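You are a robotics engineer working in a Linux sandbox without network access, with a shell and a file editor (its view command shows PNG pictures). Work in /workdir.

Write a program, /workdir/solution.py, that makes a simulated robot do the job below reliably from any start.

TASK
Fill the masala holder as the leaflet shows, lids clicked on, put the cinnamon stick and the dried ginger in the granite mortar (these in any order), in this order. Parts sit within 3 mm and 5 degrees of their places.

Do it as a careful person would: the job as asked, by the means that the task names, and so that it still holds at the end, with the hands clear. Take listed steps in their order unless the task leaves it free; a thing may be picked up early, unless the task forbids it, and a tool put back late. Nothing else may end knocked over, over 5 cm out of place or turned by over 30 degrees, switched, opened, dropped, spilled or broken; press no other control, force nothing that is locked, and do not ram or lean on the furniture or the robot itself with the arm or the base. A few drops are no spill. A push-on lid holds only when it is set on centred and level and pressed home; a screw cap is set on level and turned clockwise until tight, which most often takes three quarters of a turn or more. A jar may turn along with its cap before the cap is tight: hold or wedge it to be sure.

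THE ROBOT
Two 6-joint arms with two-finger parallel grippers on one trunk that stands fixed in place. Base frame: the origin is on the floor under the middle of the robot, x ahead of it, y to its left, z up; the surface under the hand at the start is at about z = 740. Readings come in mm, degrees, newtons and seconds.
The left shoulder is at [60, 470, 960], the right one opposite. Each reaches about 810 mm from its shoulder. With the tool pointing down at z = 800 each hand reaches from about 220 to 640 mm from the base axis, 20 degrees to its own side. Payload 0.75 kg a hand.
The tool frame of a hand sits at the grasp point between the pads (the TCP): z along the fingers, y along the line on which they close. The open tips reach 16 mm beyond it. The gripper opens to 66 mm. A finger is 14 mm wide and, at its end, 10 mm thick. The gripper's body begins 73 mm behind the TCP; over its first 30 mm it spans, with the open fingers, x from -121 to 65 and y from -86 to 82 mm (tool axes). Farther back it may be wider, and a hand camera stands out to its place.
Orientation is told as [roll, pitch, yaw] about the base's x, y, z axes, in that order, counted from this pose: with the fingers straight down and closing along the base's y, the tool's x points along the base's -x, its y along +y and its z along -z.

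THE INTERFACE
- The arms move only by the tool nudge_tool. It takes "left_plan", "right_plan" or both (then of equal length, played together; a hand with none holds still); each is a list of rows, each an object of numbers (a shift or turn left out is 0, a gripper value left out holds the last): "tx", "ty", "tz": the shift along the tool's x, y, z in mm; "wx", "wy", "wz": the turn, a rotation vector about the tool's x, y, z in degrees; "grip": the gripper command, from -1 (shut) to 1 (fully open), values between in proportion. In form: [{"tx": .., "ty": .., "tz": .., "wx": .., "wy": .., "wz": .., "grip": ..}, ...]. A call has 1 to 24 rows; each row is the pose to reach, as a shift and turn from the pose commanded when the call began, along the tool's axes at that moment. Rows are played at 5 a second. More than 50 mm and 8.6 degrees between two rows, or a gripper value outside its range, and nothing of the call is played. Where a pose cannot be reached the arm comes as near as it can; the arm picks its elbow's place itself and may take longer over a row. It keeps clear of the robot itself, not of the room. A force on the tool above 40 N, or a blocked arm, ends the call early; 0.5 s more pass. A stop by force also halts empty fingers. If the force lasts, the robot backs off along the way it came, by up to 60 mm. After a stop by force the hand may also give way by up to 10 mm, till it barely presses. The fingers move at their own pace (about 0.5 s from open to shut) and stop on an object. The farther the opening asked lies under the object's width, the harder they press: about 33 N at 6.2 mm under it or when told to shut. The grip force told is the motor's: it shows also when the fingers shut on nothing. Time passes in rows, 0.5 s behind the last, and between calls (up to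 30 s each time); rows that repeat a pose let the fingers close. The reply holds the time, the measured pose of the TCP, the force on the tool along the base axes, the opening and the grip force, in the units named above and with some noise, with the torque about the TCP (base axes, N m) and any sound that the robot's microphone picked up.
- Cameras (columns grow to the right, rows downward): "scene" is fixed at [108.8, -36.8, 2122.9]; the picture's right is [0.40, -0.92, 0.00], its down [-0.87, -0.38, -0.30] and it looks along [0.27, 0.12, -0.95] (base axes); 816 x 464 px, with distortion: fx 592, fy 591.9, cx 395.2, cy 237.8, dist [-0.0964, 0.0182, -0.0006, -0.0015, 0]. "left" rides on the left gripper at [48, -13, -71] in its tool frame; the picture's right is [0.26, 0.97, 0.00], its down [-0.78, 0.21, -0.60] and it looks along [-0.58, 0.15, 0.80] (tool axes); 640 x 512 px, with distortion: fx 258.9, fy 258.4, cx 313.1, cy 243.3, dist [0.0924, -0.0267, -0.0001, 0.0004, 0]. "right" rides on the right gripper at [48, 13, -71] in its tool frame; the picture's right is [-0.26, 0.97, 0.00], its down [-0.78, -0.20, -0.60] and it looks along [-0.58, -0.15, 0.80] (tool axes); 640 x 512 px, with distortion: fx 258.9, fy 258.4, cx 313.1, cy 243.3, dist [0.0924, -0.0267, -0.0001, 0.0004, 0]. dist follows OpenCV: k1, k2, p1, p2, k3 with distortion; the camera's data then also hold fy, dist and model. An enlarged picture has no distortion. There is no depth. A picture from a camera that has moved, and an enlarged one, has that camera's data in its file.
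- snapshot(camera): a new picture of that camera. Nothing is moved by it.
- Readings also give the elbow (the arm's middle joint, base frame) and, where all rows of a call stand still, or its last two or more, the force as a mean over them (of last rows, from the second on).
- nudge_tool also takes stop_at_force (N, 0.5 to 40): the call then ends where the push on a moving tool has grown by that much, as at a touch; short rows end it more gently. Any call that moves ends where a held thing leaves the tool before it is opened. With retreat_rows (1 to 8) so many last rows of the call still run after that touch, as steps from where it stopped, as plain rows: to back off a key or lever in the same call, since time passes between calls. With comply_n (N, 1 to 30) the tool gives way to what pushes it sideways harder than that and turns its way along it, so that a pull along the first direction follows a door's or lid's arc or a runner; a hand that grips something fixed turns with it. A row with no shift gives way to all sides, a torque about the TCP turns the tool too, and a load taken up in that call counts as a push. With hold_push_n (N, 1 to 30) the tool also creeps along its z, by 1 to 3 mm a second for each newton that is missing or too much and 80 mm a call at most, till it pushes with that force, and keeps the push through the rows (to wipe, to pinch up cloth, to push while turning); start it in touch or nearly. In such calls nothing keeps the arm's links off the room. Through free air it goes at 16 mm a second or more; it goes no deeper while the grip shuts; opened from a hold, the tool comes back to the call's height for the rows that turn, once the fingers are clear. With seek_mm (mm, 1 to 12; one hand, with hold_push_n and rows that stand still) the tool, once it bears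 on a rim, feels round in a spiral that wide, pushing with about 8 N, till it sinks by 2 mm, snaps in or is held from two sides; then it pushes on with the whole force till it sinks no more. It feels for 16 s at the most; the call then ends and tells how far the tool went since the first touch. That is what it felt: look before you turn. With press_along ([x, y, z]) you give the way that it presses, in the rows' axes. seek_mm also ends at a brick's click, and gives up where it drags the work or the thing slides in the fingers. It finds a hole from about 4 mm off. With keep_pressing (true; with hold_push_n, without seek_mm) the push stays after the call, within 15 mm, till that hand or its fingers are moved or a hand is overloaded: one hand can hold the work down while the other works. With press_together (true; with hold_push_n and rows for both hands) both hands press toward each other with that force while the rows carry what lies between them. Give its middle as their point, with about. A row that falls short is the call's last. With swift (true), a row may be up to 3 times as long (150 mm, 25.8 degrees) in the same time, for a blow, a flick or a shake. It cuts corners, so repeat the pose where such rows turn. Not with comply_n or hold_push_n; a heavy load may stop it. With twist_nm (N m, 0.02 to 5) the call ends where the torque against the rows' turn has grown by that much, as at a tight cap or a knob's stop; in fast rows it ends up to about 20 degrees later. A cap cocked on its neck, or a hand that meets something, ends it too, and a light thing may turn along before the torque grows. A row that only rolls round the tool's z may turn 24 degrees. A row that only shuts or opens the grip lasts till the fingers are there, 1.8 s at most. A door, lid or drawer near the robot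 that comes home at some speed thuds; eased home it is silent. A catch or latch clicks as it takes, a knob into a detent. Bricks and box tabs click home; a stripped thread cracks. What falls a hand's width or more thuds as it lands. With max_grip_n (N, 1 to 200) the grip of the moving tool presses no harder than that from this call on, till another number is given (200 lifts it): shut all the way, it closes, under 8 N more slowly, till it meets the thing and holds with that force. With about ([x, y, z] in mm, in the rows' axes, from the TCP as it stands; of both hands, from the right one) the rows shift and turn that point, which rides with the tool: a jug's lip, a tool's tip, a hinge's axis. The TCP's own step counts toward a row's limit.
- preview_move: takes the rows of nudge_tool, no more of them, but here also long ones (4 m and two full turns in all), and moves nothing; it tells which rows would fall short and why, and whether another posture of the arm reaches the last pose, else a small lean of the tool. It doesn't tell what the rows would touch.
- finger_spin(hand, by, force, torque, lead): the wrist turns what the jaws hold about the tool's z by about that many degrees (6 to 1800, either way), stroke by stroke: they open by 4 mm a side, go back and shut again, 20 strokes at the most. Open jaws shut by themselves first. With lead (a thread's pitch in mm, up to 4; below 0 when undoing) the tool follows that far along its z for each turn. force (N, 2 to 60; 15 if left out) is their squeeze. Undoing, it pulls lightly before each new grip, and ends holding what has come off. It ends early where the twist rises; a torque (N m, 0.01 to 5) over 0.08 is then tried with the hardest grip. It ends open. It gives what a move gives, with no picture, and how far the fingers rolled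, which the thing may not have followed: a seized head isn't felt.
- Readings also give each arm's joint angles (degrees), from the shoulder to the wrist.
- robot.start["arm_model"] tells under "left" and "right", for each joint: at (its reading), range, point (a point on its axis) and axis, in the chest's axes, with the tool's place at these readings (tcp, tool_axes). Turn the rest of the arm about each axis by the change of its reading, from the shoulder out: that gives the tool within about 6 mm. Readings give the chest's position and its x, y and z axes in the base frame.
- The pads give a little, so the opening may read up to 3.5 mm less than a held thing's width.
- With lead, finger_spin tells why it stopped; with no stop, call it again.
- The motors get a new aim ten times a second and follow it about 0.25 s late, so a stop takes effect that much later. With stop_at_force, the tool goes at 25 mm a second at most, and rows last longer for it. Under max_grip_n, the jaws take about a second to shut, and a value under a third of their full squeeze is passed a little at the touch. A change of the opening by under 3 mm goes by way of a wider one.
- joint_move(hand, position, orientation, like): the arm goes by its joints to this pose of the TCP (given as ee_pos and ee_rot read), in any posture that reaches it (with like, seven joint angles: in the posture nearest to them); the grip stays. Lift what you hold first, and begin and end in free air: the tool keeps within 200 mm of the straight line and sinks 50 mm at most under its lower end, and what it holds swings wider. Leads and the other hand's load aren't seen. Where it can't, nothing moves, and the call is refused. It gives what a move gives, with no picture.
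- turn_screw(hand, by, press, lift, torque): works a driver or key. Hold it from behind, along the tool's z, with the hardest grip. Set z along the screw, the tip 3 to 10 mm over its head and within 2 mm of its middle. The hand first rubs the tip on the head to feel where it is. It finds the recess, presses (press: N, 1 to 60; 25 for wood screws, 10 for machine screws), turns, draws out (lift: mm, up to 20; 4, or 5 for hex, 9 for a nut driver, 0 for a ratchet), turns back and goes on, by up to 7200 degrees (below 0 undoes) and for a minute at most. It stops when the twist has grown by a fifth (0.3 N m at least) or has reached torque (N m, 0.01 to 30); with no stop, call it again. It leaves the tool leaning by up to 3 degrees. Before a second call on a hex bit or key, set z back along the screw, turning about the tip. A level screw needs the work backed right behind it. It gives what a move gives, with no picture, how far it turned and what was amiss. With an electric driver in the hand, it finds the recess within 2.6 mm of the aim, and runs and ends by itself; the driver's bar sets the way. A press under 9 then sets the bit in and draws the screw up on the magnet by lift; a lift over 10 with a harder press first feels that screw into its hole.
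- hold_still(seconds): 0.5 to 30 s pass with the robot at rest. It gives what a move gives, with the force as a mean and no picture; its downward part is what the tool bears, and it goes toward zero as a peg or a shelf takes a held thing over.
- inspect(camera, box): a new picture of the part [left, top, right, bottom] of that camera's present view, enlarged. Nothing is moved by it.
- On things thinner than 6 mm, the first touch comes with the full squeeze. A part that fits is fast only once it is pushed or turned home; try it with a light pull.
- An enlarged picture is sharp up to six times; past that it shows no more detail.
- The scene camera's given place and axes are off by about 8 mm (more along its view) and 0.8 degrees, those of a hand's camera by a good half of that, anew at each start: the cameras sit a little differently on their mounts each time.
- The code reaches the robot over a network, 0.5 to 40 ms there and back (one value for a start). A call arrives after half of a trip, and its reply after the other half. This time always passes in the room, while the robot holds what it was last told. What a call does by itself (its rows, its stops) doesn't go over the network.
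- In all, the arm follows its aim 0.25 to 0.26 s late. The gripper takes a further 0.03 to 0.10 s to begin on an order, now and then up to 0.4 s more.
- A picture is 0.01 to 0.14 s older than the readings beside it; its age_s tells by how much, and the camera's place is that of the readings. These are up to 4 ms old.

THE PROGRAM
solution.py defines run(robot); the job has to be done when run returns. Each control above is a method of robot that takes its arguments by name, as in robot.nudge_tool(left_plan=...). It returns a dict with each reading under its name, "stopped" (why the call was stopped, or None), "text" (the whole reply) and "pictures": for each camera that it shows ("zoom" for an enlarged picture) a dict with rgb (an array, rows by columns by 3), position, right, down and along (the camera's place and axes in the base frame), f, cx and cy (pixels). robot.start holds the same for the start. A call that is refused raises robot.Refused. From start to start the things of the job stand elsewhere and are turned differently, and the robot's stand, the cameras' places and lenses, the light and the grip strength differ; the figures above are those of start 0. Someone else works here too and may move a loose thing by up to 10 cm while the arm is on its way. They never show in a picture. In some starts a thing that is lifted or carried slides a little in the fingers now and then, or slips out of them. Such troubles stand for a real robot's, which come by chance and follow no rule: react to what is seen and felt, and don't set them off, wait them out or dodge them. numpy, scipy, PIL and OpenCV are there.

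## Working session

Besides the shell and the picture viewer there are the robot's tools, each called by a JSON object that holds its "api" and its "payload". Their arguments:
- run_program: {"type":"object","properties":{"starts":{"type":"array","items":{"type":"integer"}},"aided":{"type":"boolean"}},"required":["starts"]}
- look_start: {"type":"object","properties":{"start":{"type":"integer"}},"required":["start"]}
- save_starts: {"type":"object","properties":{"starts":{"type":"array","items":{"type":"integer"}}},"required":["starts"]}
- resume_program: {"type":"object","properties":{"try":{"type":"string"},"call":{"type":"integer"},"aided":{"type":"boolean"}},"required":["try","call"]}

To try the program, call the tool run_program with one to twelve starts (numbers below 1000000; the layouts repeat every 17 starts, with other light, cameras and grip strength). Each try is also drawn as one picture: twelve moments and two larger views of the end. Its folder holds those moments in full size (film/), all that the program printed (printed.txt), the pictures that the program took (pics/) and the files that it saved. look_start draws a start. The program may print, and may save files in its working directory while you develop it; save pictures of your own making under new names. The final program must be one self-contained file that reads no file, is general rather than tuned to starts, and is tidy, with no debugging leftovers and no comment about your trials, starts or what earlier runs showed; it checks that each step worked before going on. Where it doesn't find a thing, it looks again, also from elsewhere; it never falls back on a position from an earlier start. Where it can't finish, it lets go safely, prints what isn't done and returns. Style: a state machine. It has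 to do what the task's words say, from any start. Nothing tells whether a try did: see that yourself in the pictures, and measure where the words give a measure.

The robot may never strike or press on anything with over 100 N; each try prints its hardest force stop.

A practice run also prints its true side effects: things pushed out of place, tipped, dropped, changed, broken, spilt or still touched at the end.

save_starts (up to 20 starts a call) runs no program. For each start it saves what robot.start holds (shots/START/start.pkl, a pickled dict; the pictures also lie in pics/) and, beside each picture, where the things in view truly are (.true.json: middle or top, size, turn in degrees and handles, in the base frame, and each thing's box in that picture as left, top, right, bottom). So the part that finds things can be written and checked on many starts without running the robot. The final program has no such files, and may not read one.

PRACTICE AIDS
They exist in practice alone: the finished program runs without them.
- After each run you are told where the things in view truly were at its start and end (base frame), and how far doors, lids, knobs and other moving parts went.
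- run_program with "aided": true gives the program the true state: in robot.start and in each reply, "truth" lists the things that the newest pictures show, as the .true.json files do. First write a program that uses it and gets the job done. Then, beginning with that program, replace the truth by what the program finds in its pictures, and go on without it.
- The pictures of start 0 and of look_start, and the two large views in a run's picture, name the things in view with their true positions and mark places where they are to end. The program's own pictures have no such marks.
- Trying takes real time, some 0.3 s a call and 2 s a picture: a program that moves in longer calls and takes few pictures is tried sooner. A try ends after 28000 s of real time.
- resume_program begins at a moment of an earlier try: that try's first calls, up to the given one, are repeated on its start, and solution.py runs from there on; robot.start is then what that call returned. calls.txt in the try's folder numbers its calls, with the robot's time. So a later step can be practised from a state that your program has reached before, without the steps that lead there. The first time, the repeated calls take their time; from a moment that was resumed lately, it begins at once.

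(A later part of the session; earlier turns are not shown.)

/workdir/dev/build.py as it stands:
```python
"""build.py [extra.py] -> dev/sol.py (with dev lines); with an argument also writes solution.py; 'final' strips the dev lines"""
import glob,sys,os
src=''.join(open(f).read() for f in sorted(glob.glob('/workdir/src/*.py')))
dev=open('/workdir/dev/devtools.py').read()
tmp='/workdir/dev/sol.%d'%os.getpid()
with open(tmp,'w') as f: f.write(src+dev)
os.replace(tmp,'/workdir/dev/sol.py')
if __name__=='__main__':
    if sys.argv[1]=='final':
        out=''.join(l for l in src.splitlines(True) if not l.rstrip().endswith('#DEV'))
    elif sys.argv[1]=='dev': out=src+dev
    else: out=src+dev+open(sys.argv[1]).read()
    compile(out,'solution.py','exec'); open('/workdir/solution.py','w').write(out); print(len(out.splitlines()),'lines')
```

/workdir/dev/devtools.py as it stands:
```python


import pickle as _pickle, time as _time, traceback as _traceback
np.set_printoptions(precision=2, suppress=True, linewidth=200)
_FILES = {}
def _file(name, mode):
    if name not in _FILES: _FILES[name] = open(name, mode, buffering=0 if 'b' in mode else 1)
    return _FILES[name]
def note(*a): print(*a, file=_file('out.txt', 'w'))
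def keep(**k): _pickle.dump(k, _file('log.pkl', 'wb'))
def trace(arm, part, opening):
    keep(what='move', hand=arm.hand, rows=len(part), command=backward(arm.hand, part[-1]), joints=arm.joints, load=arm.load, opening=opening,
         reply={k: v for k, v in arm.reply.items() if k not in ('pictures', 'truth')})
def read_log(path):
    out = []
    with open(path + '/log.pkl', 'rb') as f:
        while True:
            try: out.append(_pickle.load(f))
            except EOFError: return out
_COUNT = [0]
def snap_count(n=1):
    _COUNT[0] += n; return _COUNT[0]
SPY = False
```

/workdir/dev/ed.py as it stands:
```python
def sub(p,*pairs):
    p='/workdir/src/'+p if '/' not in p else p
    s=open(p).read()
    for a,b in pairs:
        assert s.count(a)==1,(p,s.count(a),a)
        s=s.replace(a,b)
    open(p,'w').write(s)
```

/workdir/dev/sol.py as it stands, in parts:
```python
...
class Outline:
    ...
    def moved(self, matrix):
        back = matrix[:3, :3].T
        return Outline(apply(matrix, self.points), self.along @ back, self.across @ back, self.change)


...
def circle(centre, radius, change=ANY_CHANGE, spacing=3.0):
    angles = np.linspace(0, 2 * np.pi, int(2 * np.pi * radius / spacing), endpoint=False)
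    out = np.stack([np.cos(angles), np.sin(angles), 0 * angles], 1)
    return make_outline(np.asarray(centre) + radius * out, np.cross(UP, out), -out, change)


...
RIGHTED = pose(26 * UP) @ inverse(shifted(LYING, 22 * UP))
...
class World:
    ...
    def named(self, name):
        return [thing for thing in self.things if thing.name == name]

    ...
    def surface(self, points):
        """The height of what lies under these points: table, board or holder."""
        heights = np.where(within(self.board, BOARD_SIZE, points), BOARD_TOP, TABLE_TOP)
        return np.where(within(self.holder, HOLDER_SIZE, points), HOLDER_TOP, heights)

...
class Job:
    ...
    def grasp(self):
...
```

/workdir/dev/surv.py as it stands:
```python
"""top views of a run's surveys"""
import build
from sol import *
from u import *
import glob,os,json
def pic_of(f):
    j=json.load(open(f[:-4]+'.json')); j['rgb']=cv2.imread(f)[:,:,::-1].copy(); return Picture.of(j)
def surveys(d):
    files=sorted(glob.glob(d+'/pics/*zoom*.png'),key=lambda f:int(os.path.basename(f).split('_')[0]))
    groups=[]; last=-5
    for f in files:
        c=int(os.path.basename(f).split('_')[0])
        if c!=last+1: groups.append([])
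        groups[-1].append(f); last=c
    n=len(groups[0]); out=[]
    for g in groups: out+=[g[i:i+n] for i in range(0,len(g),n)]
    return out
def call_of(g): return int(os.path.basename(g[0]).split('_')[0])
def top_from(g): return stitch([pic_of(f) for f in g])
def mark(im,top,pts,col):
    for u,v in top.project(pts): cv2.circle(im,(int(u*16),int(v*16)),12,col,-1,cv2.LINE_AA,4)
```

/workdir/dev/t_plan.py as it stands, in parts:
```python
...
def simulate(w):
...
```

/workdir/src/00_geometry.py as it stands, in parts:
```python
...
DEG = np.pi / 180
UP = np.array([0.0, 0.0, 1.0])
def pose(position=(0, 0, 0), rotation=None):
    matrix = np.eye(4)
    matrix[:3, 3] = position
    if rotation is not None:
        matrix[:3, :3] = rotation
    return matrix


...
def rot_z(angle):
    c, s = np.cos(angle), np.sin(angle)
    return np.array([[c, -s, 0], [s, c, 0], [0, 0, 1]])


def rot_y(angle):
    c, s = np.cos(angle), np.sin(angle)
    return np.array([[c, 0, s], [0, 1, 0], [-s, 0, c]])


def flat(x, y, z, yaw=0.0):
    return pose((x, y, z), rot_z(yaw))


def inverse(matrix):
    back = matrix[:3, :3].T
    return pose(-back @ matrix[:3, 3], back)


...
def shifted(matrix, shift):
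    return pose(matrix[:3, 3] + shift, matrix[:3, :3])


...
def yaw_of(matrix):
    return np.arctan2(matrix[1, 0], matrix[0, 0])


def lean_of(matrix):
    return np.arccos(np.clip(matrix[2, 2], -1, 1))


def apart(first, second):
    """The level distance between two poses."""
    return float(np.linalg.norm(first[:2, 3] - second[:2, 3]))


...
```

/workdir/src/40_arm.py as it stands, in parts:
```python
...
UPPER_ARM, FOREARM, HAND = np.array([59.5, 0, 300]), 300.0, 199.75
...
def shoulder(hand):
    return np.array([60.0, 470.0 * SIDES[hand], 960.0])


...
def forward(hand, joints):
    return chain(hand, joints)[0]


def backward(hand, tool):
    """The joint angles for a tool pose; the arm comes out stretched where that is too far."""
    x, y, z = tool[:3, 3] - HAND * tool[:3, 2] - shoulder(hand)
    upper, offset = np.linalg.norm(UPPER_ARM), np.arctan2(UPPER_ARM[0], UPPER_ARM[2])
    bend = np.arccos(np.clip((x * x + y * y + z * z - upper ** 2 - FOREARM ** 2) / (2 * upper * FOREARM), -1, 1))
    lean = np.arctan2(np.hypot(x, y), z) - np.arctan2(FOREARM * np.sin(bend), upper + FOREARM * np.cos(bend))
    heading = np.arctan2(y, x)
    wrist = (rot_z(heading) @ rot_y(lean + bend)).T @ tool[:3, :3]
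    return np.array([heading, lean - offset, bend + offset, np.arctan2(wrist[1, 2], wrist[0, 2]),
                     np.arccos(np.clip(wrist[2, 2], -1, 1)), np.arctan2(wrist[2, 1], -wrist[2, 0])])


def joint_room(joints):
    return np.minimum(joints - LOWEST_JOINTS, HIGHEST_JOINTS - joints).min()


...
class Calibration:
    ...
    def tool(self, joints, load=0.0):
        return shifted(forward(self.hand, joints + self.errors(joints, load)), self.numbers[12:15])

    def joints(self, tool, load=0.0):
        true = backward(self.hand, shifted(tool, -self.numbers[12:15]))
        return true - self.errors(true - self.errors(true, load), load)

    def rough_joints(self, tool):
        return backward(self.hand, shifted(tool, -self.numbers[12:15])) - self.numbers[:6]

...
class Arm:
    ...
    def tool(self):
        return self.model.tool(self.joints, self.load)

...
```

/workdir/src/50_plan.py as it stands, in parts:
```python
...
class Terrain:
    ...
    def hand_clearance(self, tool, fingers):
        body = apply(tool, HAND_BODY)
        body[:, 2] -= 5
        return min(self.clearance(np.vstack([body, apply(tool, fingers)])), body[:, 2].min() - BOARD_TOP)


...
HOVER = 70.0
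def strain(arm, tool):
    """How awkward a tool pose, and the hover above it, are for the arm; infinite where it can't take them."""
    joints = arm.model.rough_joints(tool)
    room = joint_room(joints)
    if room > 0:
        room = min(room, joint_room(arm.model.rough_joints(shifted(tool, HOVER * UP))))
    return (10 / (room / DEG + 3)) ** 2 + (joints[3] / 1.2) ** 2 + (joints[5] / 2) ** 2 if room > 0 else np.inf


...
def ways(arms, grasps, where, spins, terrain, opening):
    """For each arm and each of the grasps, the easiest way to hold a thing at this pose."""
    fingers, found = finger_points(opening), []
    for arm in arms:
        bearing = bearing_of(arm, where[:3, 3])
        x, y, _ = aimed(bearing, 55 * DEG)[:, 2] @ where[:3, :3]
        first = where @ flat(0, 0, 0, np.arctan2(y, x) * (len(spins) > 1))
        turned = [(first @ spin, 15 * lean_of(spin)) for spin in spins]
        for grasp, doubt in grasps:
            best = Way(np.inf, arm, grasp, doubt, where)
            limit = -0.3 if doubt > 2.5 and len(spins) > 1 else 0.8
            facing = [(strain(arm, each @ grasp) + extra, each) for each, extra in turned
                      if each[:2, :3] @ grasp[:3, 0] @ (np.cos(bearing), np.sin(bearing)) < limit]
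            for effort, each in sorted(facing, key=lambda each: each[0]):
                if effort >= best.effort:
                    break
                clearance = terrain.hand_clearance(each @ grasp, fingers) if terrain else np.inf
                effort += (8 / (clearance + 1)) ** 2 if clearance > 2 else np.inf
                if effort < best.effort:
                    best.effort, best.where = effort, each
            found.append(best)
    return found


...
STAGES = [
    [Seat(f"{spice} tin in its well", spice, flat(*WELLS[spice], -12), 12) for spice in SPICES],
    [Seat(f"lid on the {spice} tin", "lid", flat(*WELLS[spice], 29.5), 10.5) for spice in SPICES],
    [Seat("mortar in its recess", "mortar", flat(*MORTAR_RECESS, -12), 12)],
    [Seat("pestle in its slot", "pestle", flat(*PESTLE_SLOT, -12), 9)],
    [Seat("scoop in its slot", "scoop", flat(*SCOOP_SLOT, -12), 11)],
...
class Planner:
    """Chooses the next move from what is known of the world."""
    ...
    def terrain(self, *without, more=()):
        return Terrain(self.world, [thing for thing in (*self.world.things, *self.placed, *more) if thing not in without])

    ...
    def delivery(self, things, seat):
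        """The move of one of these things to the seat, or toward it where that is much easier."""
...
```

```bash
cd /workdir && cat > /tmp/e.py <<'EOF'
from ed import sub
sub('00_geometry.py',('''    return pose(matrix[:3, 3] + shift, matrix[:3, :3])
''','''    moved = np.array(matrix, float)
    moved[..., :3, 3] += shift
    return moved
'''))
sub('40_arm.py',
('''    """The joint angles for a tool pose; the arm comes out stretched where that is too far."""
    x, y, z = tool[:3, 3] - HAND * tool[:3, 2] - shoulder(hand)
''','''    """The joint angles for a tool pose, or for each of a stack; the arm comes out stretched where that is too far."""
    x, y, z = (tool[..., :3, 3] - HAND * tool[..., :3, 2] - shoulder(hand)).T
'''),
('''    wrist = (rot_z(heading) @ rot_y(lean + bend)).T @ tool[:3, :3]
    return np.array([heading, lean - offset, bend + offset, np.arctan2(wrist[1, 2], wrist[0, 2]),
                     np.arccos(np.clip(wrist[2, 2], -1, 1)), np.arctan2(wrist[2, 1], -wrist[2, 0])])
''','''    ahead, aside, upward = np.moveaxis(tool[..., :3, :3], (-2, -1), (0, 1))
    ahead, aside = np.cos(heading) * ahead + np.sin(heading) * aside, np.cos(heading) * aside - np.sin(heading) * ahead
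    cos, sin = np.cos(lean + bend), np.sin(lean + bend)
    across, along = cos * ahead - sin * upward, sin * ahead + cos * upward
    return np.array([heading, lean - offset, bend + offset, np.arctan2(aside[2], across[2]),
                     np.arccos(np.clip(along[2], -1, 1)), np.arctan2(along[1], -along[0])]).T
'''),
('HIGHEST_JOINTS - joints).min()','HIGHEST_JOINTS - joints).min(-1)'))
sub('50_plan.py',
('''    room = joint_room(joints)
    if room > 0:
        room = min(room, joint_room(arm.model.rough_joints(shifted(tool, HOVER * UP))))
    return (10 / (room / DEG + 3)) ** 2 + (joints[3] / 1.2) ** 2 + (joints[5] / 2) ** 2 if room > 0 else np.inf
''','''    room = np.minimum(joint_room(joints), joint_room(arm.model.rough_joints(shifted(tool, HOVER * UP))))
    effort = (10 / (np.abs(room) / DEG + 3)) ** 2 + (joints[..., 3] / 1.2) ** 2 + (joints[..., 5] / 2) ** 2
    return np.where(room > 0, effort, np.inf)
'''),
('''        first = where @ flat(0, 0, 0, np.arctan2(y, x) * (len(spins) > 1))
        turned = [(first @ spin, 15 * lean_of(spin)) for spin in spins]
''','''        turned = where @ flat(0, 0, 0, np.arctan2(y, x) * (len(spins) > 1)) @ np.array(spins)
        tipping = np.array([15 * lean_of(spin) for spin in spins])
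'''),
('''            limit = -0.3 if doubt > 2.5 and len(spins) > 1 else 0.8
            facing = [(strain(arm, each @ grasp) + extra, each) for each, extra in turned
                      if each[:2, :3] @ grasp[:3, 0] @ (np.cos(bearing), np.sin(bearing)) < limit]
            for effort, each in sorted(facing, key=lambda each: each[0]):
                if effort >= best.effort:
                    break
                clearance = terrain.hand_clearance(each @ grasp, fingers) if terrain else np.inf
                effort += (8 / (clearance + 1)) ** 2 if clearance > 2 else np.inf
                if effort < best.effort:
                    best.effort, best.where = effort, each
''','''            tools = turned @ grasp
            camera_behind = tools[:, :3, 0] @ rot_z(bearing)[:, 0] < (-0.3 if doubt > 2.5 and len(spins) > 1 else 0.8)
            efforts = np.where(camera_behind, strain(arm, tools) + tipping, np.inf)
            for index in efforts.argsort():
                if efforts[index] >= best.effort:
                    break
                clearance = terrain.hand_clearance(tools[index], fingers) if terrain else np.inf
                effort = efforts[index] + (8 / (clearance + 1)) ** 2 if clearance > 2 else np.inf
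                if effort < best.effort:
                    best.effort, best.where = effort, turned[index]
'''))
EOF
./py /tmp/e.py; cat > /tmp/t9.py <<'EOF'
from t_plan import *
q=np.array([.3,.5,1.2,.4,1.,-.7]); print(backward('left',forward('left',q)), backward('left',np.array([forward('left',q)]*3)).shape)
t0=time.time(); print(simulate(copy.deepcopy(W[12])),time.time()-t0)
# fallen tins at random places
rng=np.random.default_rng(1)
for k in range(14):
    w=copy.deepcopy(W[[2,4,9,3][k%4]]); t=w.named('pepper')[0]
    for _ in range(100):
        x,y=rng.uniform(300,640),rng.uniform(-380,400); p=np.array([x,y,0])
        if all(apart(o.pose,flat(x,y,0))>75 for o in w.things if o is not t) and len(set(w.surface(circle(p,30).points)))==1: break
    t.pose=flat(x,y,w.surface(p),rng.uniform(-np.pi,np.pi)); t.fallen=True
    out='%.0f %.0f z%.0f yaw %.0f: '%(x,y,t.pose[2,3],yaw_of(t.pose)/DEG); t0=time.time()
    for _ in range(3):
        P=Planner(arms,w,[]); m=P.delivery([t],STAGES[0][2])
        if not m: out+='NONE'; break
        up=(m.end@inverse(RIGHTED))
        out+='%s%.0f/%.0f -> (%.0f,%.0f) lean %.0f | '%(m.arm.hand[0],np.arcsin(-m.grasp[2,0])/DEG,m.effort,*up[:2,3],lean_of(up)/DEG)
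        if lean_of(up)<20*DEG: break
        t.pose=m.end
    print(out,'%.1fs'%(time.time()-t0))
EOF
./py /tmp/t9.py
```

```text
[ 0.3  0.5  1.2  0.4  1.  -0.7] (3, 6)
['pep R24/3', 'car L24/3', '>tea L0/5', 'tea R16/1', 'clo L30/3', 'lid L35/5', 'lid L24/3', '>lid L0/6', 'lid R16/2', 'lid L35/5', 'mor R24/3', 'pes R8/3', 'sco R0/2', 'cin L8/3', 'gin L0/3'] 19.067898273468018
474 361 z746 yaw -128: l-30/5 -> (344,309) lean 0 |  0.8s
444 266 z746 yaw -33: NONE 0.9s
403 -26 z766 yaw -132: r0/9 -> (445,-231) lean 90 | r-30/5 -> (324,-146) lean 0 |  5.5s
437 -221 z746 yaw -86: r-10/8 -> (395,-236) lean 12 |  4.5s
465 385 z746 yaw 166: l0/9 -> (331,286) lean 90 | l-30/5 -> (344,309) lean 0 |  6.0s
480 -22 z766 yaw -158: r-30/6 -> (379,-327) lean 0 |  1.0s
518 285 z746 yaw 33: l-30/6 -> (345,292) lean 0 |  1.0s
473 18 z766 yaw 91: l-30/6 -> (373,411) lean 0 |  1.0s
365 -316 z746 yaw 128: NONE 1.2s
302 124 z746 yaw 79: l-30/8 -> (294,45) lean 0 |  5.1s
584 -160 z746 yaw -103: r-10/11 -> (324,-146) lean 12 |  5.3s
464 318 z746 yaw -28: l-30/5 -> (373,411) lean 0 |  0.7s
389 -51 z766 yaw -142: r8/9 -> (279,84) lean 90 | l-30/5 -> (344,309) lean 0 |  6.5s
447 297 z746 yaw 48: l-20/7 -> (294,45) lean 12 |  0.7s
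```

```bash
cd /workdir && python dev/build.py dev
```

```text
2203 lines
```

{"api": "run_program", "payload": {"starts": [3,34,36,39,40,41,46,30]}}

```text
start 3: the program ran to its end; ended at 689 s after 558 calls; force stops 0; side effects: none; picture: runs/017_start3/film.png
truly, at the start (base frame, mm): teak masala holder middle [497.0, 18.0, 756.0], turned -90.0 degrees; clove tin middle [371.0, 235.0, 772.0], turned 60.0 degrees; cardamom tin middle [333.0, 70.0, 772.0], turned 66.0 degrees; pepper tin middle [360.0, 386.0, 772.0], turned -15.0 degrees; tea leaf tin middle [355.0, 155.0, 772.0], turned -95.0 degrees; granite mortar middle [477.0, -334.0, 773.0], turned -130.0 degrees; granite pestle middle [570.0, -262.0, 760.0], turned -90.0 degrees; wooden scoop middle [328.0, -285.0, 755.0], turned -68.0 degrees; steel tin lid middle [724.0, 267.0, 747.0], turned -129.0 degrees; steel tin lid middle [519.0, 447.0, 752.0], turned -17.0 degrees; steel tin lid middle [682.0, 92.0, 751.0], turned 22.0 degrees; steel tin lid middle [562.0, 257.0, 753.0], turned 125.0 degrees; cinnamon stick middle [382.0, 312.0, 754.0], turned -164.0 degrees; dried ginger middle [306.0, 272.0, 754.0], turned -140.0 degrees; cream work board middle [482.0, 18.0, 745.0], turned -90.0 degrees
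truly, at the end (base frame, mm): teak masala holder middle [497.0, 18.0, 756.0], turned -90.0 degrees; clove tin middle [561.0, 138.0, 780.0], turned 83.0 degrees; cardamom tin middle [562.0, 59.0, 780.0], turned 123.0 degrees; pepper tin middle [564.0, -21.0, 780.0], turned 56.0 degrees; tea leaf tin middle [563.0, -101.0, 780.0], turned -103.0 degrees; granite mortar middle [450.0, 104.0, 781.0], turned -174.0 degrees; granite pestle middle [477.0, -55.0, 768.0], turned -90.0 degrees; wooden scoop middle [421.0, -56.0, 763.0], turned -90.0 degrees; steel tin lid middle [564.0, -21.0, 803.0], turned -156.0 degrees; steel tin lid middle [563.0, -101.0, 803.0], turned -105.0 degrees; steel tin lid middle [561.0, 138.0, 803.0], turned 94.0 degrees; steel tin lid middle [562.0, 59.0, 803.0], turned 129.0 degrees; cinnamon stick middle [450.0, 104.0, 779.0], turned 137.0 degrees; dried ginger middle [447.0, 104.0, 795.0], turned 131.0 degrees
Setback: the lid is not where it was

start 34: the program ran to its end; ended at 550 s after 442 calls; force stops 0; side effects: none; picture: runs/017_start34/film.png
truly, at the start (base frame, mm): teak masala holder middle [499.0, 66.0, 756.0], turned -90.0 degrees; clove tin middle [389.0, 362.0, 772.0], turned -88.0 degrees; cardamom tin middle [310.0, 316.0, 772.0], turned 137.0 degrees; pepper tin middle [567.0, 404.0, 772.0], turned -119.0 degrees; tea leaf tin middle [318.0, 58.0, 772.0], turned -107.0 degrees; granite mortar middle [452.0, -243.0, 773.0], turned 107.0 degrees; granite pestle middle [571.0, -214.0, 760.0], turned -90.0 degrees; wooden scoop middle [321.0, -157.0, 755.0], turned -95.0 degrees; steel tin lid middle [654.0, 162.0, 753.0], turned 120.0 degrees; steel tin lid middle [444.0, 501.0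, 751.0], turned -99.0 degrees; steel tin lid middle [652.0, 403.0, 753.0], turned 110.0 degrees; steel tin lid middle [558.0, 564.0, 747.0], turned -8.0 degrees; cinnamon stick middle [584.0, 295.0, 754.0], turned 70.0 degrees; dried ginger middle [335.0, 166.0, 754.0], turned -42.0 degrees; cream work board middle [484.0, 66.0, 745.0], turned -90.0 degrees
truly, at the end (base frame, mm): teak masala holder middle [497.0, 71.0, 756.0], turned -90.0 degrees; clove tin middle [563.0, 190.0, 780.0], turned -100.0 degrees; cardamom tin middle [563.0, 110.0, 780.0], turned 74.0 degrees; pepper tin middle [562.0, 31.0, 780.0], turned 168.0 degrees; tea leaf tin middle [563.0, -49.0, 780.0], turned -129.0 degrees; granite mortar middle [427.0, -138.0, 773.0], turned -155.0 degrees; granite pestle middle [571.0, -214.0, 760.0], turned -90.0 degrees; wooden scoop middle [321.0, -157.0, 755.0], turned -95.0 degrees; steel tin lid middle [563.0, -49.0, 803.0], turned 78.0 degrees; steel tin lid middle [563.0, 190.0, 803.0], turned -150.0 degrees; steel tin lid middle [562.0, 31.0, 803.0], turned 74.0 degrees; steel tin lid middle [563.0, 110.0, 803.0], turned -56.0 degrees; cinnamon stick middle [584.0, 295.0, 754.0], turned 70.0 degrees; dried ginger middle [335.0, 166.0, 754.0], turned -42.0 degrees
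Setback: stopped in row 7 (right hand): the arm was blocked; the commanded pose is now the measured one
Setback: stopped in row 9 (right hand): the arm was blocked; the commanded pose is now the measured one
Setback: stopped in row 10 (right hand): the arm was blocked; the commanded pose is now the measured one
Setback: stopped in row 8 (right hand): the arm was blocked; the commanded pose is now the measured one
Setback: stopped in row 3 (right hand): the arm was blocked; the commanded pose is now the measured one
Setback: stopped in row 8 (right hand): the arm was blocked; the commanded pose is now the measured one
Setback: stopped in row 9 (right hand): the arm was blocked; the commanded pose is now the measured one
Setback: stopped in row 20 (right hand): the arm was blocked; the commanded pose is now the measured one
Setback: stopped in row 20 (right hand): the arm was blocked (hand on the other arm); the commanded pose is now the measured one
Not done: mortar in its recess
Not done: pestle in its slot
Not done: scoop in its slot
Not done: cinnamon in the mortar
Not done: ginger in the mortar

start 36: the program ran to its end; ended at 663 s after 522 calls; force stops 0; side effects: none; picture: runs/017_start36/film.png
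truly, at the start (base frame, mm): teak masala holder middle [447.0, 68.0, 756.0], turned -90.0 degrees; clove tin middle [503.0, 519.0, 766.0], turned 74.0 degrees; cardamom tin middle [282.0, 269.0, 772.0], turned -125.0 degrees; pepper tin middle [358.0, 310.0, 772.0], turned 145.0 degrees; tea leaf tin middle [646.0, 408.0, 766.0], turned -73.0 degrees; granite mortar middle [426.0, -265.0, 773.0], turned -141.0 degrees; granite pestle middle [520.0, -212.0, 760.0], turned -90.0 degrees; wooden scoop middle [303.0, -249.0, 755.0], turned 33.0 degrees; steel tin lid middle [541.0, 432.0, 753.0], turned 4.0 degrees; steel tin lid middle [534.0, 286.0, 753.0], turned 97.0 degrees; steel tin lid middle [635.0, 253.0, 751.0], turned 153.0 degrees; steel tin lid middle [369.0, 479.0, 753.0], turned 40.0 degrees; cinnamon stick middle [599.0, 136.0, 754.0], turned -13.0 degrees; dried ginger middle [379.0, -147.0, 754.0], turned 128.0 degrees; cream work board middle [432.0, 68.0, 745.0], turned -90.0 degrees
truly, at the end (base frame, mm): teak masala holder middle [447.0, 68.0, 756.0], turned -90.0 degrees; clove tin middle [512.0, 189.0, 780.0], turned 44.0 degrees; cardamom tin middle [512.0, 108.0, 780.0], turned -149.0 degrees; pepper tin middle [512.0, 29.0, 780.0], turned -151.0 degrees; tea leaf tin middle [513.0, -50.0, 780.0], turned -97.0 degrees; granite mortar middle [400.0, 153.0, 781.0], turned -31.0 degrees; granite pestle middle [424.0, -7.0, 768.0], turned -90.0 degrees; wooden scoop middle [374.0, -9.0, 763.0], turned -90.0 degrees; steel tin lid middle [512.0, 29.0, 803.0], turned -27.0 degrees; steel tin lid middle [512.0, 189.0, 803.0], turned 136.0 degrees; steel tin lid middle [513.0, -50.0, 803.0], turned 111.0 degrees; steel tin lid middle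 [512.0, 108.0, 803.0], turned -2.0 degrees; cinnamon stick middle [399.0, 152.0, 779.0], turned -43.0 degrees; dried ginger middle [401.0, 152.0, 795.0], turned -45.0 degrees

start 39: the program ran to its end; ended at 716 s after 504 calls; force stops 0; side effects: none; picture: runs/017_start39/film.png
truly, at the start (base frame, mm): teak masala holder middle [497.0, 68.0, 756.0], turned -90.0 degrees; clove tin middle [572.0, 501.0, 770.0], turned 171.0 degrees; cardamom tin middle [335.0, 298.0, 772.0], turned 131.0 degrees; pepper tin middle [625.0, 296.0, 772.0], turned -132.0 degrees; tea leaf tin middle [344.0, 214.0, 772.0], turned 3.0 degrees; granite mortar middle [452.0, -177.0, 773.0], turned 90.0 degrees; granite pestle middle [570.0, -212.0, 760.0], turned -90.0 degrees; wooden scoop middle [406.0, -286.0, 755.0], turned -118.0 degrees; steel tin lid middle [721.0, 365.0, 747.0], turned -57.0 degrees; steel tin lid middle [612.0, 405.0, 753.0], turned 117.0 degrees; steel tin lid middle [507.0, 508.0, 751.0], turned -178.0 degrees; steel tin lid middle [376.0, 449.0, 753.0], turned -95.0 degrees; cinnamon stick middle [341.0, -161.0, 754.0], turned -45.0 degrees; dried ginger middle [328.0, -60.0, 754.0], turned 140.0 degrees; cream work board middle [482.0, 68.0, 745.0], turned -90.0 degrees
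truly, at the end (base frame, mm): teak masala holder middle [497.0, 68.0, 756.0], turned -90.0 degrees; clove tin middle [563.0, 188.0, 780.0], turned 131.0 degrees; cardamom tin middle [563.0, 109.0, 780.0], turned 157.0 degrees; pepper tin middle [562.0, 29.0, 780.0], turned -146.0 degrees; tea leaf tin middle [564.0, -52.0, 780.0], turned -25.0 degrees; granite mortar middle [452.0, -177.0, 773.0], turned 90.0 degrees; granite pestle middle [570.0, -212.0, 760.0], turned -90.0 degrees; wooden scoop middle [406.0, -286.0, 755.0], turned -118.0 degrees; steel tin lid middle [564.0, -52.0, 804.0], turned -77.0 degrees; steel tin lid middle [562.0, 29.0, 803.0], turned 102.0 degrees; steel tin lid middle [507.0, 508.0, 751.0], turned -178.0 degrees; steel tin lid middle [376.0, 449.0, 753.0], turned -95.0 degrees; cinnamon stick middle [341.0, -161.0, 754.0], turned -45.0 degrees; dried ginger middle [328.0, -60.0, 754.0], turned 140.0 degrees
Setback: the holder is not where it was
Setback: the holder is not where it was
Setback: the holder is not where it was
Setback: the holder is not where it was
Setback: the holder is not where it was
Setback: the holder is not where it was
Setback: the holder is not where it was
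Setback: the holder is not where it was
Not done: lid on the clove tin
Not done: lid on the cardamom tin
Not done: lid on the tea tin
Not done: mortar in its recess
Not done: pestle in its slot
Not done: scoop in its slot
Not done: cinnamon in the mortar
Not done: ginger in the mortar

start 40: the program ran to its end; ended at 719 s after 593 calls; force stops 0; side effects: none; picture: runs/017_start40/film.png
truly, at the start (base frame, mm): teak masala holder middle [547.0, 18.0, 756.0], turned -90.0 degrees; clove tin middle [366.0, 191.0, 772.0], turned -140.0 degrees; cardamom tin middle [554.0, 423.0, 772.0], turned 83.0 degrees; pepper tin middle [479.0, 374.0, 772.0], turned 61.0 degrees; tea leaf tin middle [763.0, 362.0, 766.0], turned 40.0 degrees; granite mortar middle [495.0, -351.0, 773.0], turned -81.0 degrees; granite pestle middle [620.0, -262.0, 760.0], turned -90.0 degrees; wooden scoop middle [521.0, -241.0, 755.0], turned 135.0 degrees; steel tin lid middle [701.0, 469.0, 747.0], turned -23.0 degrees; steel tin lid middle [545.0, 268.0, 753.0], turned -163.0 degrees; steel tin lid middle [654.0, 360.0, 753.0], turned -33.0 degrees; steel tin lid middle [735.0, 227.0, 751.0], turned -151.0 degrees; cinnamon stick middle [404.0, 30.0, 754.0], turned 88.0 degrees; dried ginger middle [391.0, -77.0, 754.0], turned -102.0 degrees; cream work board middle [532.0, 18.0, 745.0], turned -90.0 degrees
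truly, at the end (base frame, mm): teak masala holder middle [546.0, 18.0, 756.0], turned -90.0 degrees; clove tin middle [613.0, 138.0, 780.0], turned -99.0 degrees; cardamom tin middle [611.0, 59.0, 780.0], turned 111.0 degrees; pepper tin middle [612.0, -23.0, 780.0], turned -28.0 degrees; tea leaf tin middle [613.0, -101.0, 780.0], turned -91.0 degrees; granite mortar middle [501.0, 103.0, 781.0], turned 43.0 degrees; granite pestle middle [522.0, -55.0, 768.0], turned -90.0 degrees; wooden scoop middle [473.0, -57.0, 763.0], turned -90.0 degrees; steel tin lid middle [613.0, 138.0, 803.0], turned -58.0 degrees; steel tin lid middle [613.0, -101.0, 803.0], turned 154.0 degrees; steel tin lid middle [611.0, 59.0, 803.0], turned -39.0 degrees; steel tin lid middle [612.0, -23.0, 803.0], turned 175.0 degrees; cinnamon stick middle [496.0, 102.0, 793.0], turned 141.0 degrees; dried ginger middle [499.0, 102.0, 779.0], turned -41.0 degrees

start 41: the program ran to its end; ended at 588 s after 430 calls; force stops 0; side effects: none; picture: runs/017_start41/film.png
truly, at the start (base frame, mm): teak masala holder middle [485.0, -75.0, 756.0], turned -90.0 degrees; clove tin middle [638.0, 48.0, 772.0], turned 157.0 degrees; cardamom tin middle [350.0, 146.0, 772.0], turned -95.0 degrees; pepper tin middle [358.0, 325.0, 772.0], turned 14.0 degrees; tea leaf tin middle [698.0, -172.0, 766.0], turned 91.0 degrees; granite mortar middle [466.0, -342.0, 773.0], turned -178.0 degrees; granite pestle middle [557.0, -355.0, 760.0], turned -90.0 degrees; wooden scoop middle [327.0, -284.0, 755.0], turned -51.0 degrees; steel tin lid middle [479.0, 326.0, 753.0], turned 48.0 degrees; steel tin lid middle [427.0, 240.0, 753.0], turned -73.0 degrees; steel tin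 lid middle [655.0, 330.0, 752.0], turned 31.0 degrees; steel tin lid middle [718.0, 175.0, 747.0], turned -46.0 degrees; cinnamon stick middle [321.0, -86.0, 754.0], turned -85.0 degrees; dried ginger middle [318.0, -140.0, 754.0], turned 150.0 degrees; cream work board middle [470.0, -75.0, 745.0], turned -90.0 degrees
truly, at the end (base frame, mm): teak masala holder middle [474.0, -76.0, 756.0], turned -89.0 degrees; clove tin middle [538.0, 46.0, 780.0], turned 121.0 degrees; cardamom tin middle [538.0, -35.0, 780.0], turned -119.0 degrees; pepper tin middle [540.0, -115.0, 780.0], turned 4.0 degrees; tea leaf tin middle [698.0, -172.0, 766.0], turned 91.0 degrees; granite mortar middle [466.0, -342.0, 773.0], turned -178.0 degrees; granite pestle middle [557.0, -355.0, 760.0], turned -90.0 degrees; wooden scoop middle [327.0, -284.0, 755.0], turned -51.0 degrees; steel tin lid middle [479.0, 326.0, 753.0], turned 48.0 degrees; steel tin lid middle [427.0, 240.0, 753.0], turned -73.0 degrees; steel tin lid middle [655.0, 330.0, 752.0], turned 31.0 degrees; steel tin lid middle [718.0, 175.0, 747.0], turned -46.0 degrees; cinnamon stick middle [321.0, -86.0, 754.0], turned -85.0 degrees; dried ginger middle [318.0, -140.0, 754.0], turned 150.0 degrees
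Setback: no way is seen to get the tea tin in its well
Setback: no way is seen to get the tea tin in its well
Setback: no way is seen to get the tea tin in its well
Setback: no way is seen to get the tea tin in its well
Setback: no way is seen to get the tea tin in its well
Setback: no way is seen to get the tea tin in its well
Setback: no way is seen to get the tea tin in its well
Setback: no way is seen to get the tea tin in its well
Not done: tea tin in its well
Not done: lid on the clove tin
Not done: lid on the cardamom tin
Not done: lid on the pepper tin
Not done: lid on the tea tin
Not done: mortar in its recess
Not done: pestle in its slot
Not done: scoop in its slot
Not done: cinnamon in the mortar
Not done: ginger in the mortar

start 46: the program ran to its end; ended at 680 s after 579 calls; force stops 0; side effects: none; picture: runs/017_start46/film.png
truly, at the start (base frame, mm): teak masala holder middle [495.0, 4.0, 756.0], turned -91.0 degrees; clove tin middle [657.0, 144.0, 772.0], turned -134.0 degrees; cardamom tin middle [314.0, 166.0, 772.0], turned 57.0 degrees; pepper tin middle [337.0, 96.0, 772.0], turned 90.0 degrees; tea leaf tin middle [310.0, 354.0, 772.0], turned 128.0 degrees; granite mortar middle [448.0, -241.0, 773.0], turned 89.0 degrees; granite pestle middle [565.0, -277.0, 760.0], turned -91.0 degrees; wooden scoop middle [475.0, -362.0, 755.0], turned -141.0 degrees; steel tin lid middle [459.0, 347.0, 753.0], turned 85.0 degrees; steel tin lid middle [616.0, 226.0, 753.0], turned 40.0 degrees; steel tin lid middle [650.0, 424.0, 752.0], turned -139.0 degrees; steel tin lid middle [715.0, 258.0, 747.0], turned 9.0 degrees; cinnamon stick middle [427.0, 207.0, 754.0], turned 152.0 degrees; dried ginger middle [348.0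, -3.0, 754.0], turned 11.0 degrees; cream work board middle [480.0, 4.0, 745.0], turned -91.0 degrees
truly, at the end (base frame, mm): teak masala holder middle [495.0, 4.0, 756.0], turned -91.0 degrees; clove tin middle [561.0, 123.0, 780.0], turned -141.0 degrees; cardamom tin middle [560.0, 44.0, 780.0], turned 7.0 degrees; pepper tin middle [560.0, -37.0, 780.0], turned 78.0 degrees; tea leaf tin middle [558.0, -118.0, 780.0], turned 76.0 degrees; granite mortar middle [451.0, 89.0, 781.0], turned 64.0 degrees; granite pestle middle [470.0, -72.0, 768.0], turned -90.0 degrees; wooden scoop middle [419.0, -73.0, 763.0], turned -91.0 degrees; steel tin lid middle [561.0, 123.0, 803.0], turned 66.0 degrees; steel tin lid middle [560.0, 44.0, 803.0], turned 33.0 degrees; steel tin lid middle [560.0, -37.0, 803.0], turned 134.0 degrees; steel tin lid middle [558.0, -118.0, 803.0], turned -27.0 degrees; cinnamon stick middle [451.0, 88.0, 779.0], turned 137.0 degrees; dried ginger middle [450.0, 91.0, 795.0], turned -45.0 degrees

start 30: the program ran to its end; ended at 506 s after 373 calls; force stops 0; side effects: none; picture: runs/017_start30/film.png
truly, at the start (base frame, mm): teak masala holder middle [509.0, 77.0, 756.0], turned -96.0 degrees; clove tin middle [410.0, 407.0, 772.0], turned -20.0 degrees; cardamom tin middle [614.0, 387.0, 772.0], turned -79.0 degrees; pepper tin middle [307.0, 424.0, 772.0], turned -133.0 degrees; tea leaf tin middle [696.0, 117.0, 766.0], turned 90.0 degrees; granite mortar middle [461.0, -234.0, 773.0], turned 116.0 degrees; granite pestle middle [570.0, -212.0, 760.0], turned -90.0 degrees; wooden scoop middle [363.0, -210.0, 755.0], turned 90.0 degrees; steel tin lid middle [544.0, 490.0, 753.0], turned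 46.0 degrees; steel tin lid middle [684.0, 249.0, 751.0], turned 48.0 degrees; steel tin lid middle [541.0, 329.0, 753.0], turned 168.0 degrees; steel tin lid middle [699.0, 415.0, 747.0], turned -125.0 degrees; cinnamon stick middle [335.0, 64.0, 754.0], turned 40.0 degrees; dried ginger middle [324.0, 195.0, 754.0], turned 64.0 degrees; cream work board middle [482.0, 68.0, 745.0], turned -90.0 degrees
truly, at the end (base frame, mm): teak masala holder middle [506.0, 81.0, 756.0], turned -97.0 degrees; clove tin middle [586.0, 193.0, 780.0], turned -47.0 degrees; cardamom tin middle [575.0, 113.0, 780.0], turned -106.0 degrees; pepper tin middle [565.0, 34.0, 780.0], turned -74.0 degrees; tea leaf tin middle [558.0, -46.0, 780.0], turned 73.0 degrees; granite mortar middle [440.0, -156.0, 773.0], turned 135.0 degrees; granite pestle middle [570.0, -212.0, 760.0], turned -90.0 degrees; wooden scoop middle [363.0, -210.0, 755.0], turned 90.0 degrees; steel tin lid middle [558.0, -46.0, 803.0], turned -91.0 degrees; steel tin lid middle [586.0, 193.0, 803.0], turned 58.0 degrees; steel tin lid middle [575.0, 113.0, 803.0], turned 149.0 degrees; steel tin lid middle [565.0, 34.0, 803.0], turned -160.0 degrees; cinnamon stick middle [335.0, 64.0, 754.0], turned 40.0 degrees; dried ginger middle [324.0, 195.0, 754.0], turned 64.0 degrees
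Setback: stopped in row 6 (left hand): the arm was blocked; the commanded pose is now the measured one
Setback: stopped in row 4 (left hand): the arm was blocked; the commanded pose is now the measured one
Setback: stopped in row 4 (left hand): the arm was blocked; the commanded pose is now the measured one
Setback: stopped in row 4 (left hand): the arm was blocked; the commanded pose is now the measured one
Setback: stopped in row 4 (left hand): the arm was blocked; the commanded pose is now the measured one
Setback: stopped in row 4 (left hand): the arm was blocked; the commanded pose is now the measured one
Setback: stopped in row 4 (left hand): the arm was blocked; the commanded pose is now the measured one
Setback: stopped in row 4 (left hand): the arm was blocked; the commanded pose is now the measured one
Not done: mortar in its recess
Not done: pestle in its slot
Not done: scoop in its slot
Not done: cinnamon in the mortar
Not done: ginger in the mortar
```

```bash
cd /workdir; ls; ls runs | tail -20; wc -l src/*
```

```text
dev
pics
py
runs
shots
solution.py
src
start0
013_start4
013_start9
014_start10
014_start2
015_start3
015_start8
016_start1
016_start10
016_start11
016_start13
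016_start3
016_start8
017_start3
017_start30
017_start34
017_start36
017_start39
017_start40
017_start41
017_start46
   107 src/00_geometry.py
   244 src/10_picture.py
   245 src/20_things.py
   325 src/30_survey.py
   276 src/40_arm.py
    90 src/45_sight.py
   437 src/50_plan.py
   456 src/60_job.py
  2180 total
```

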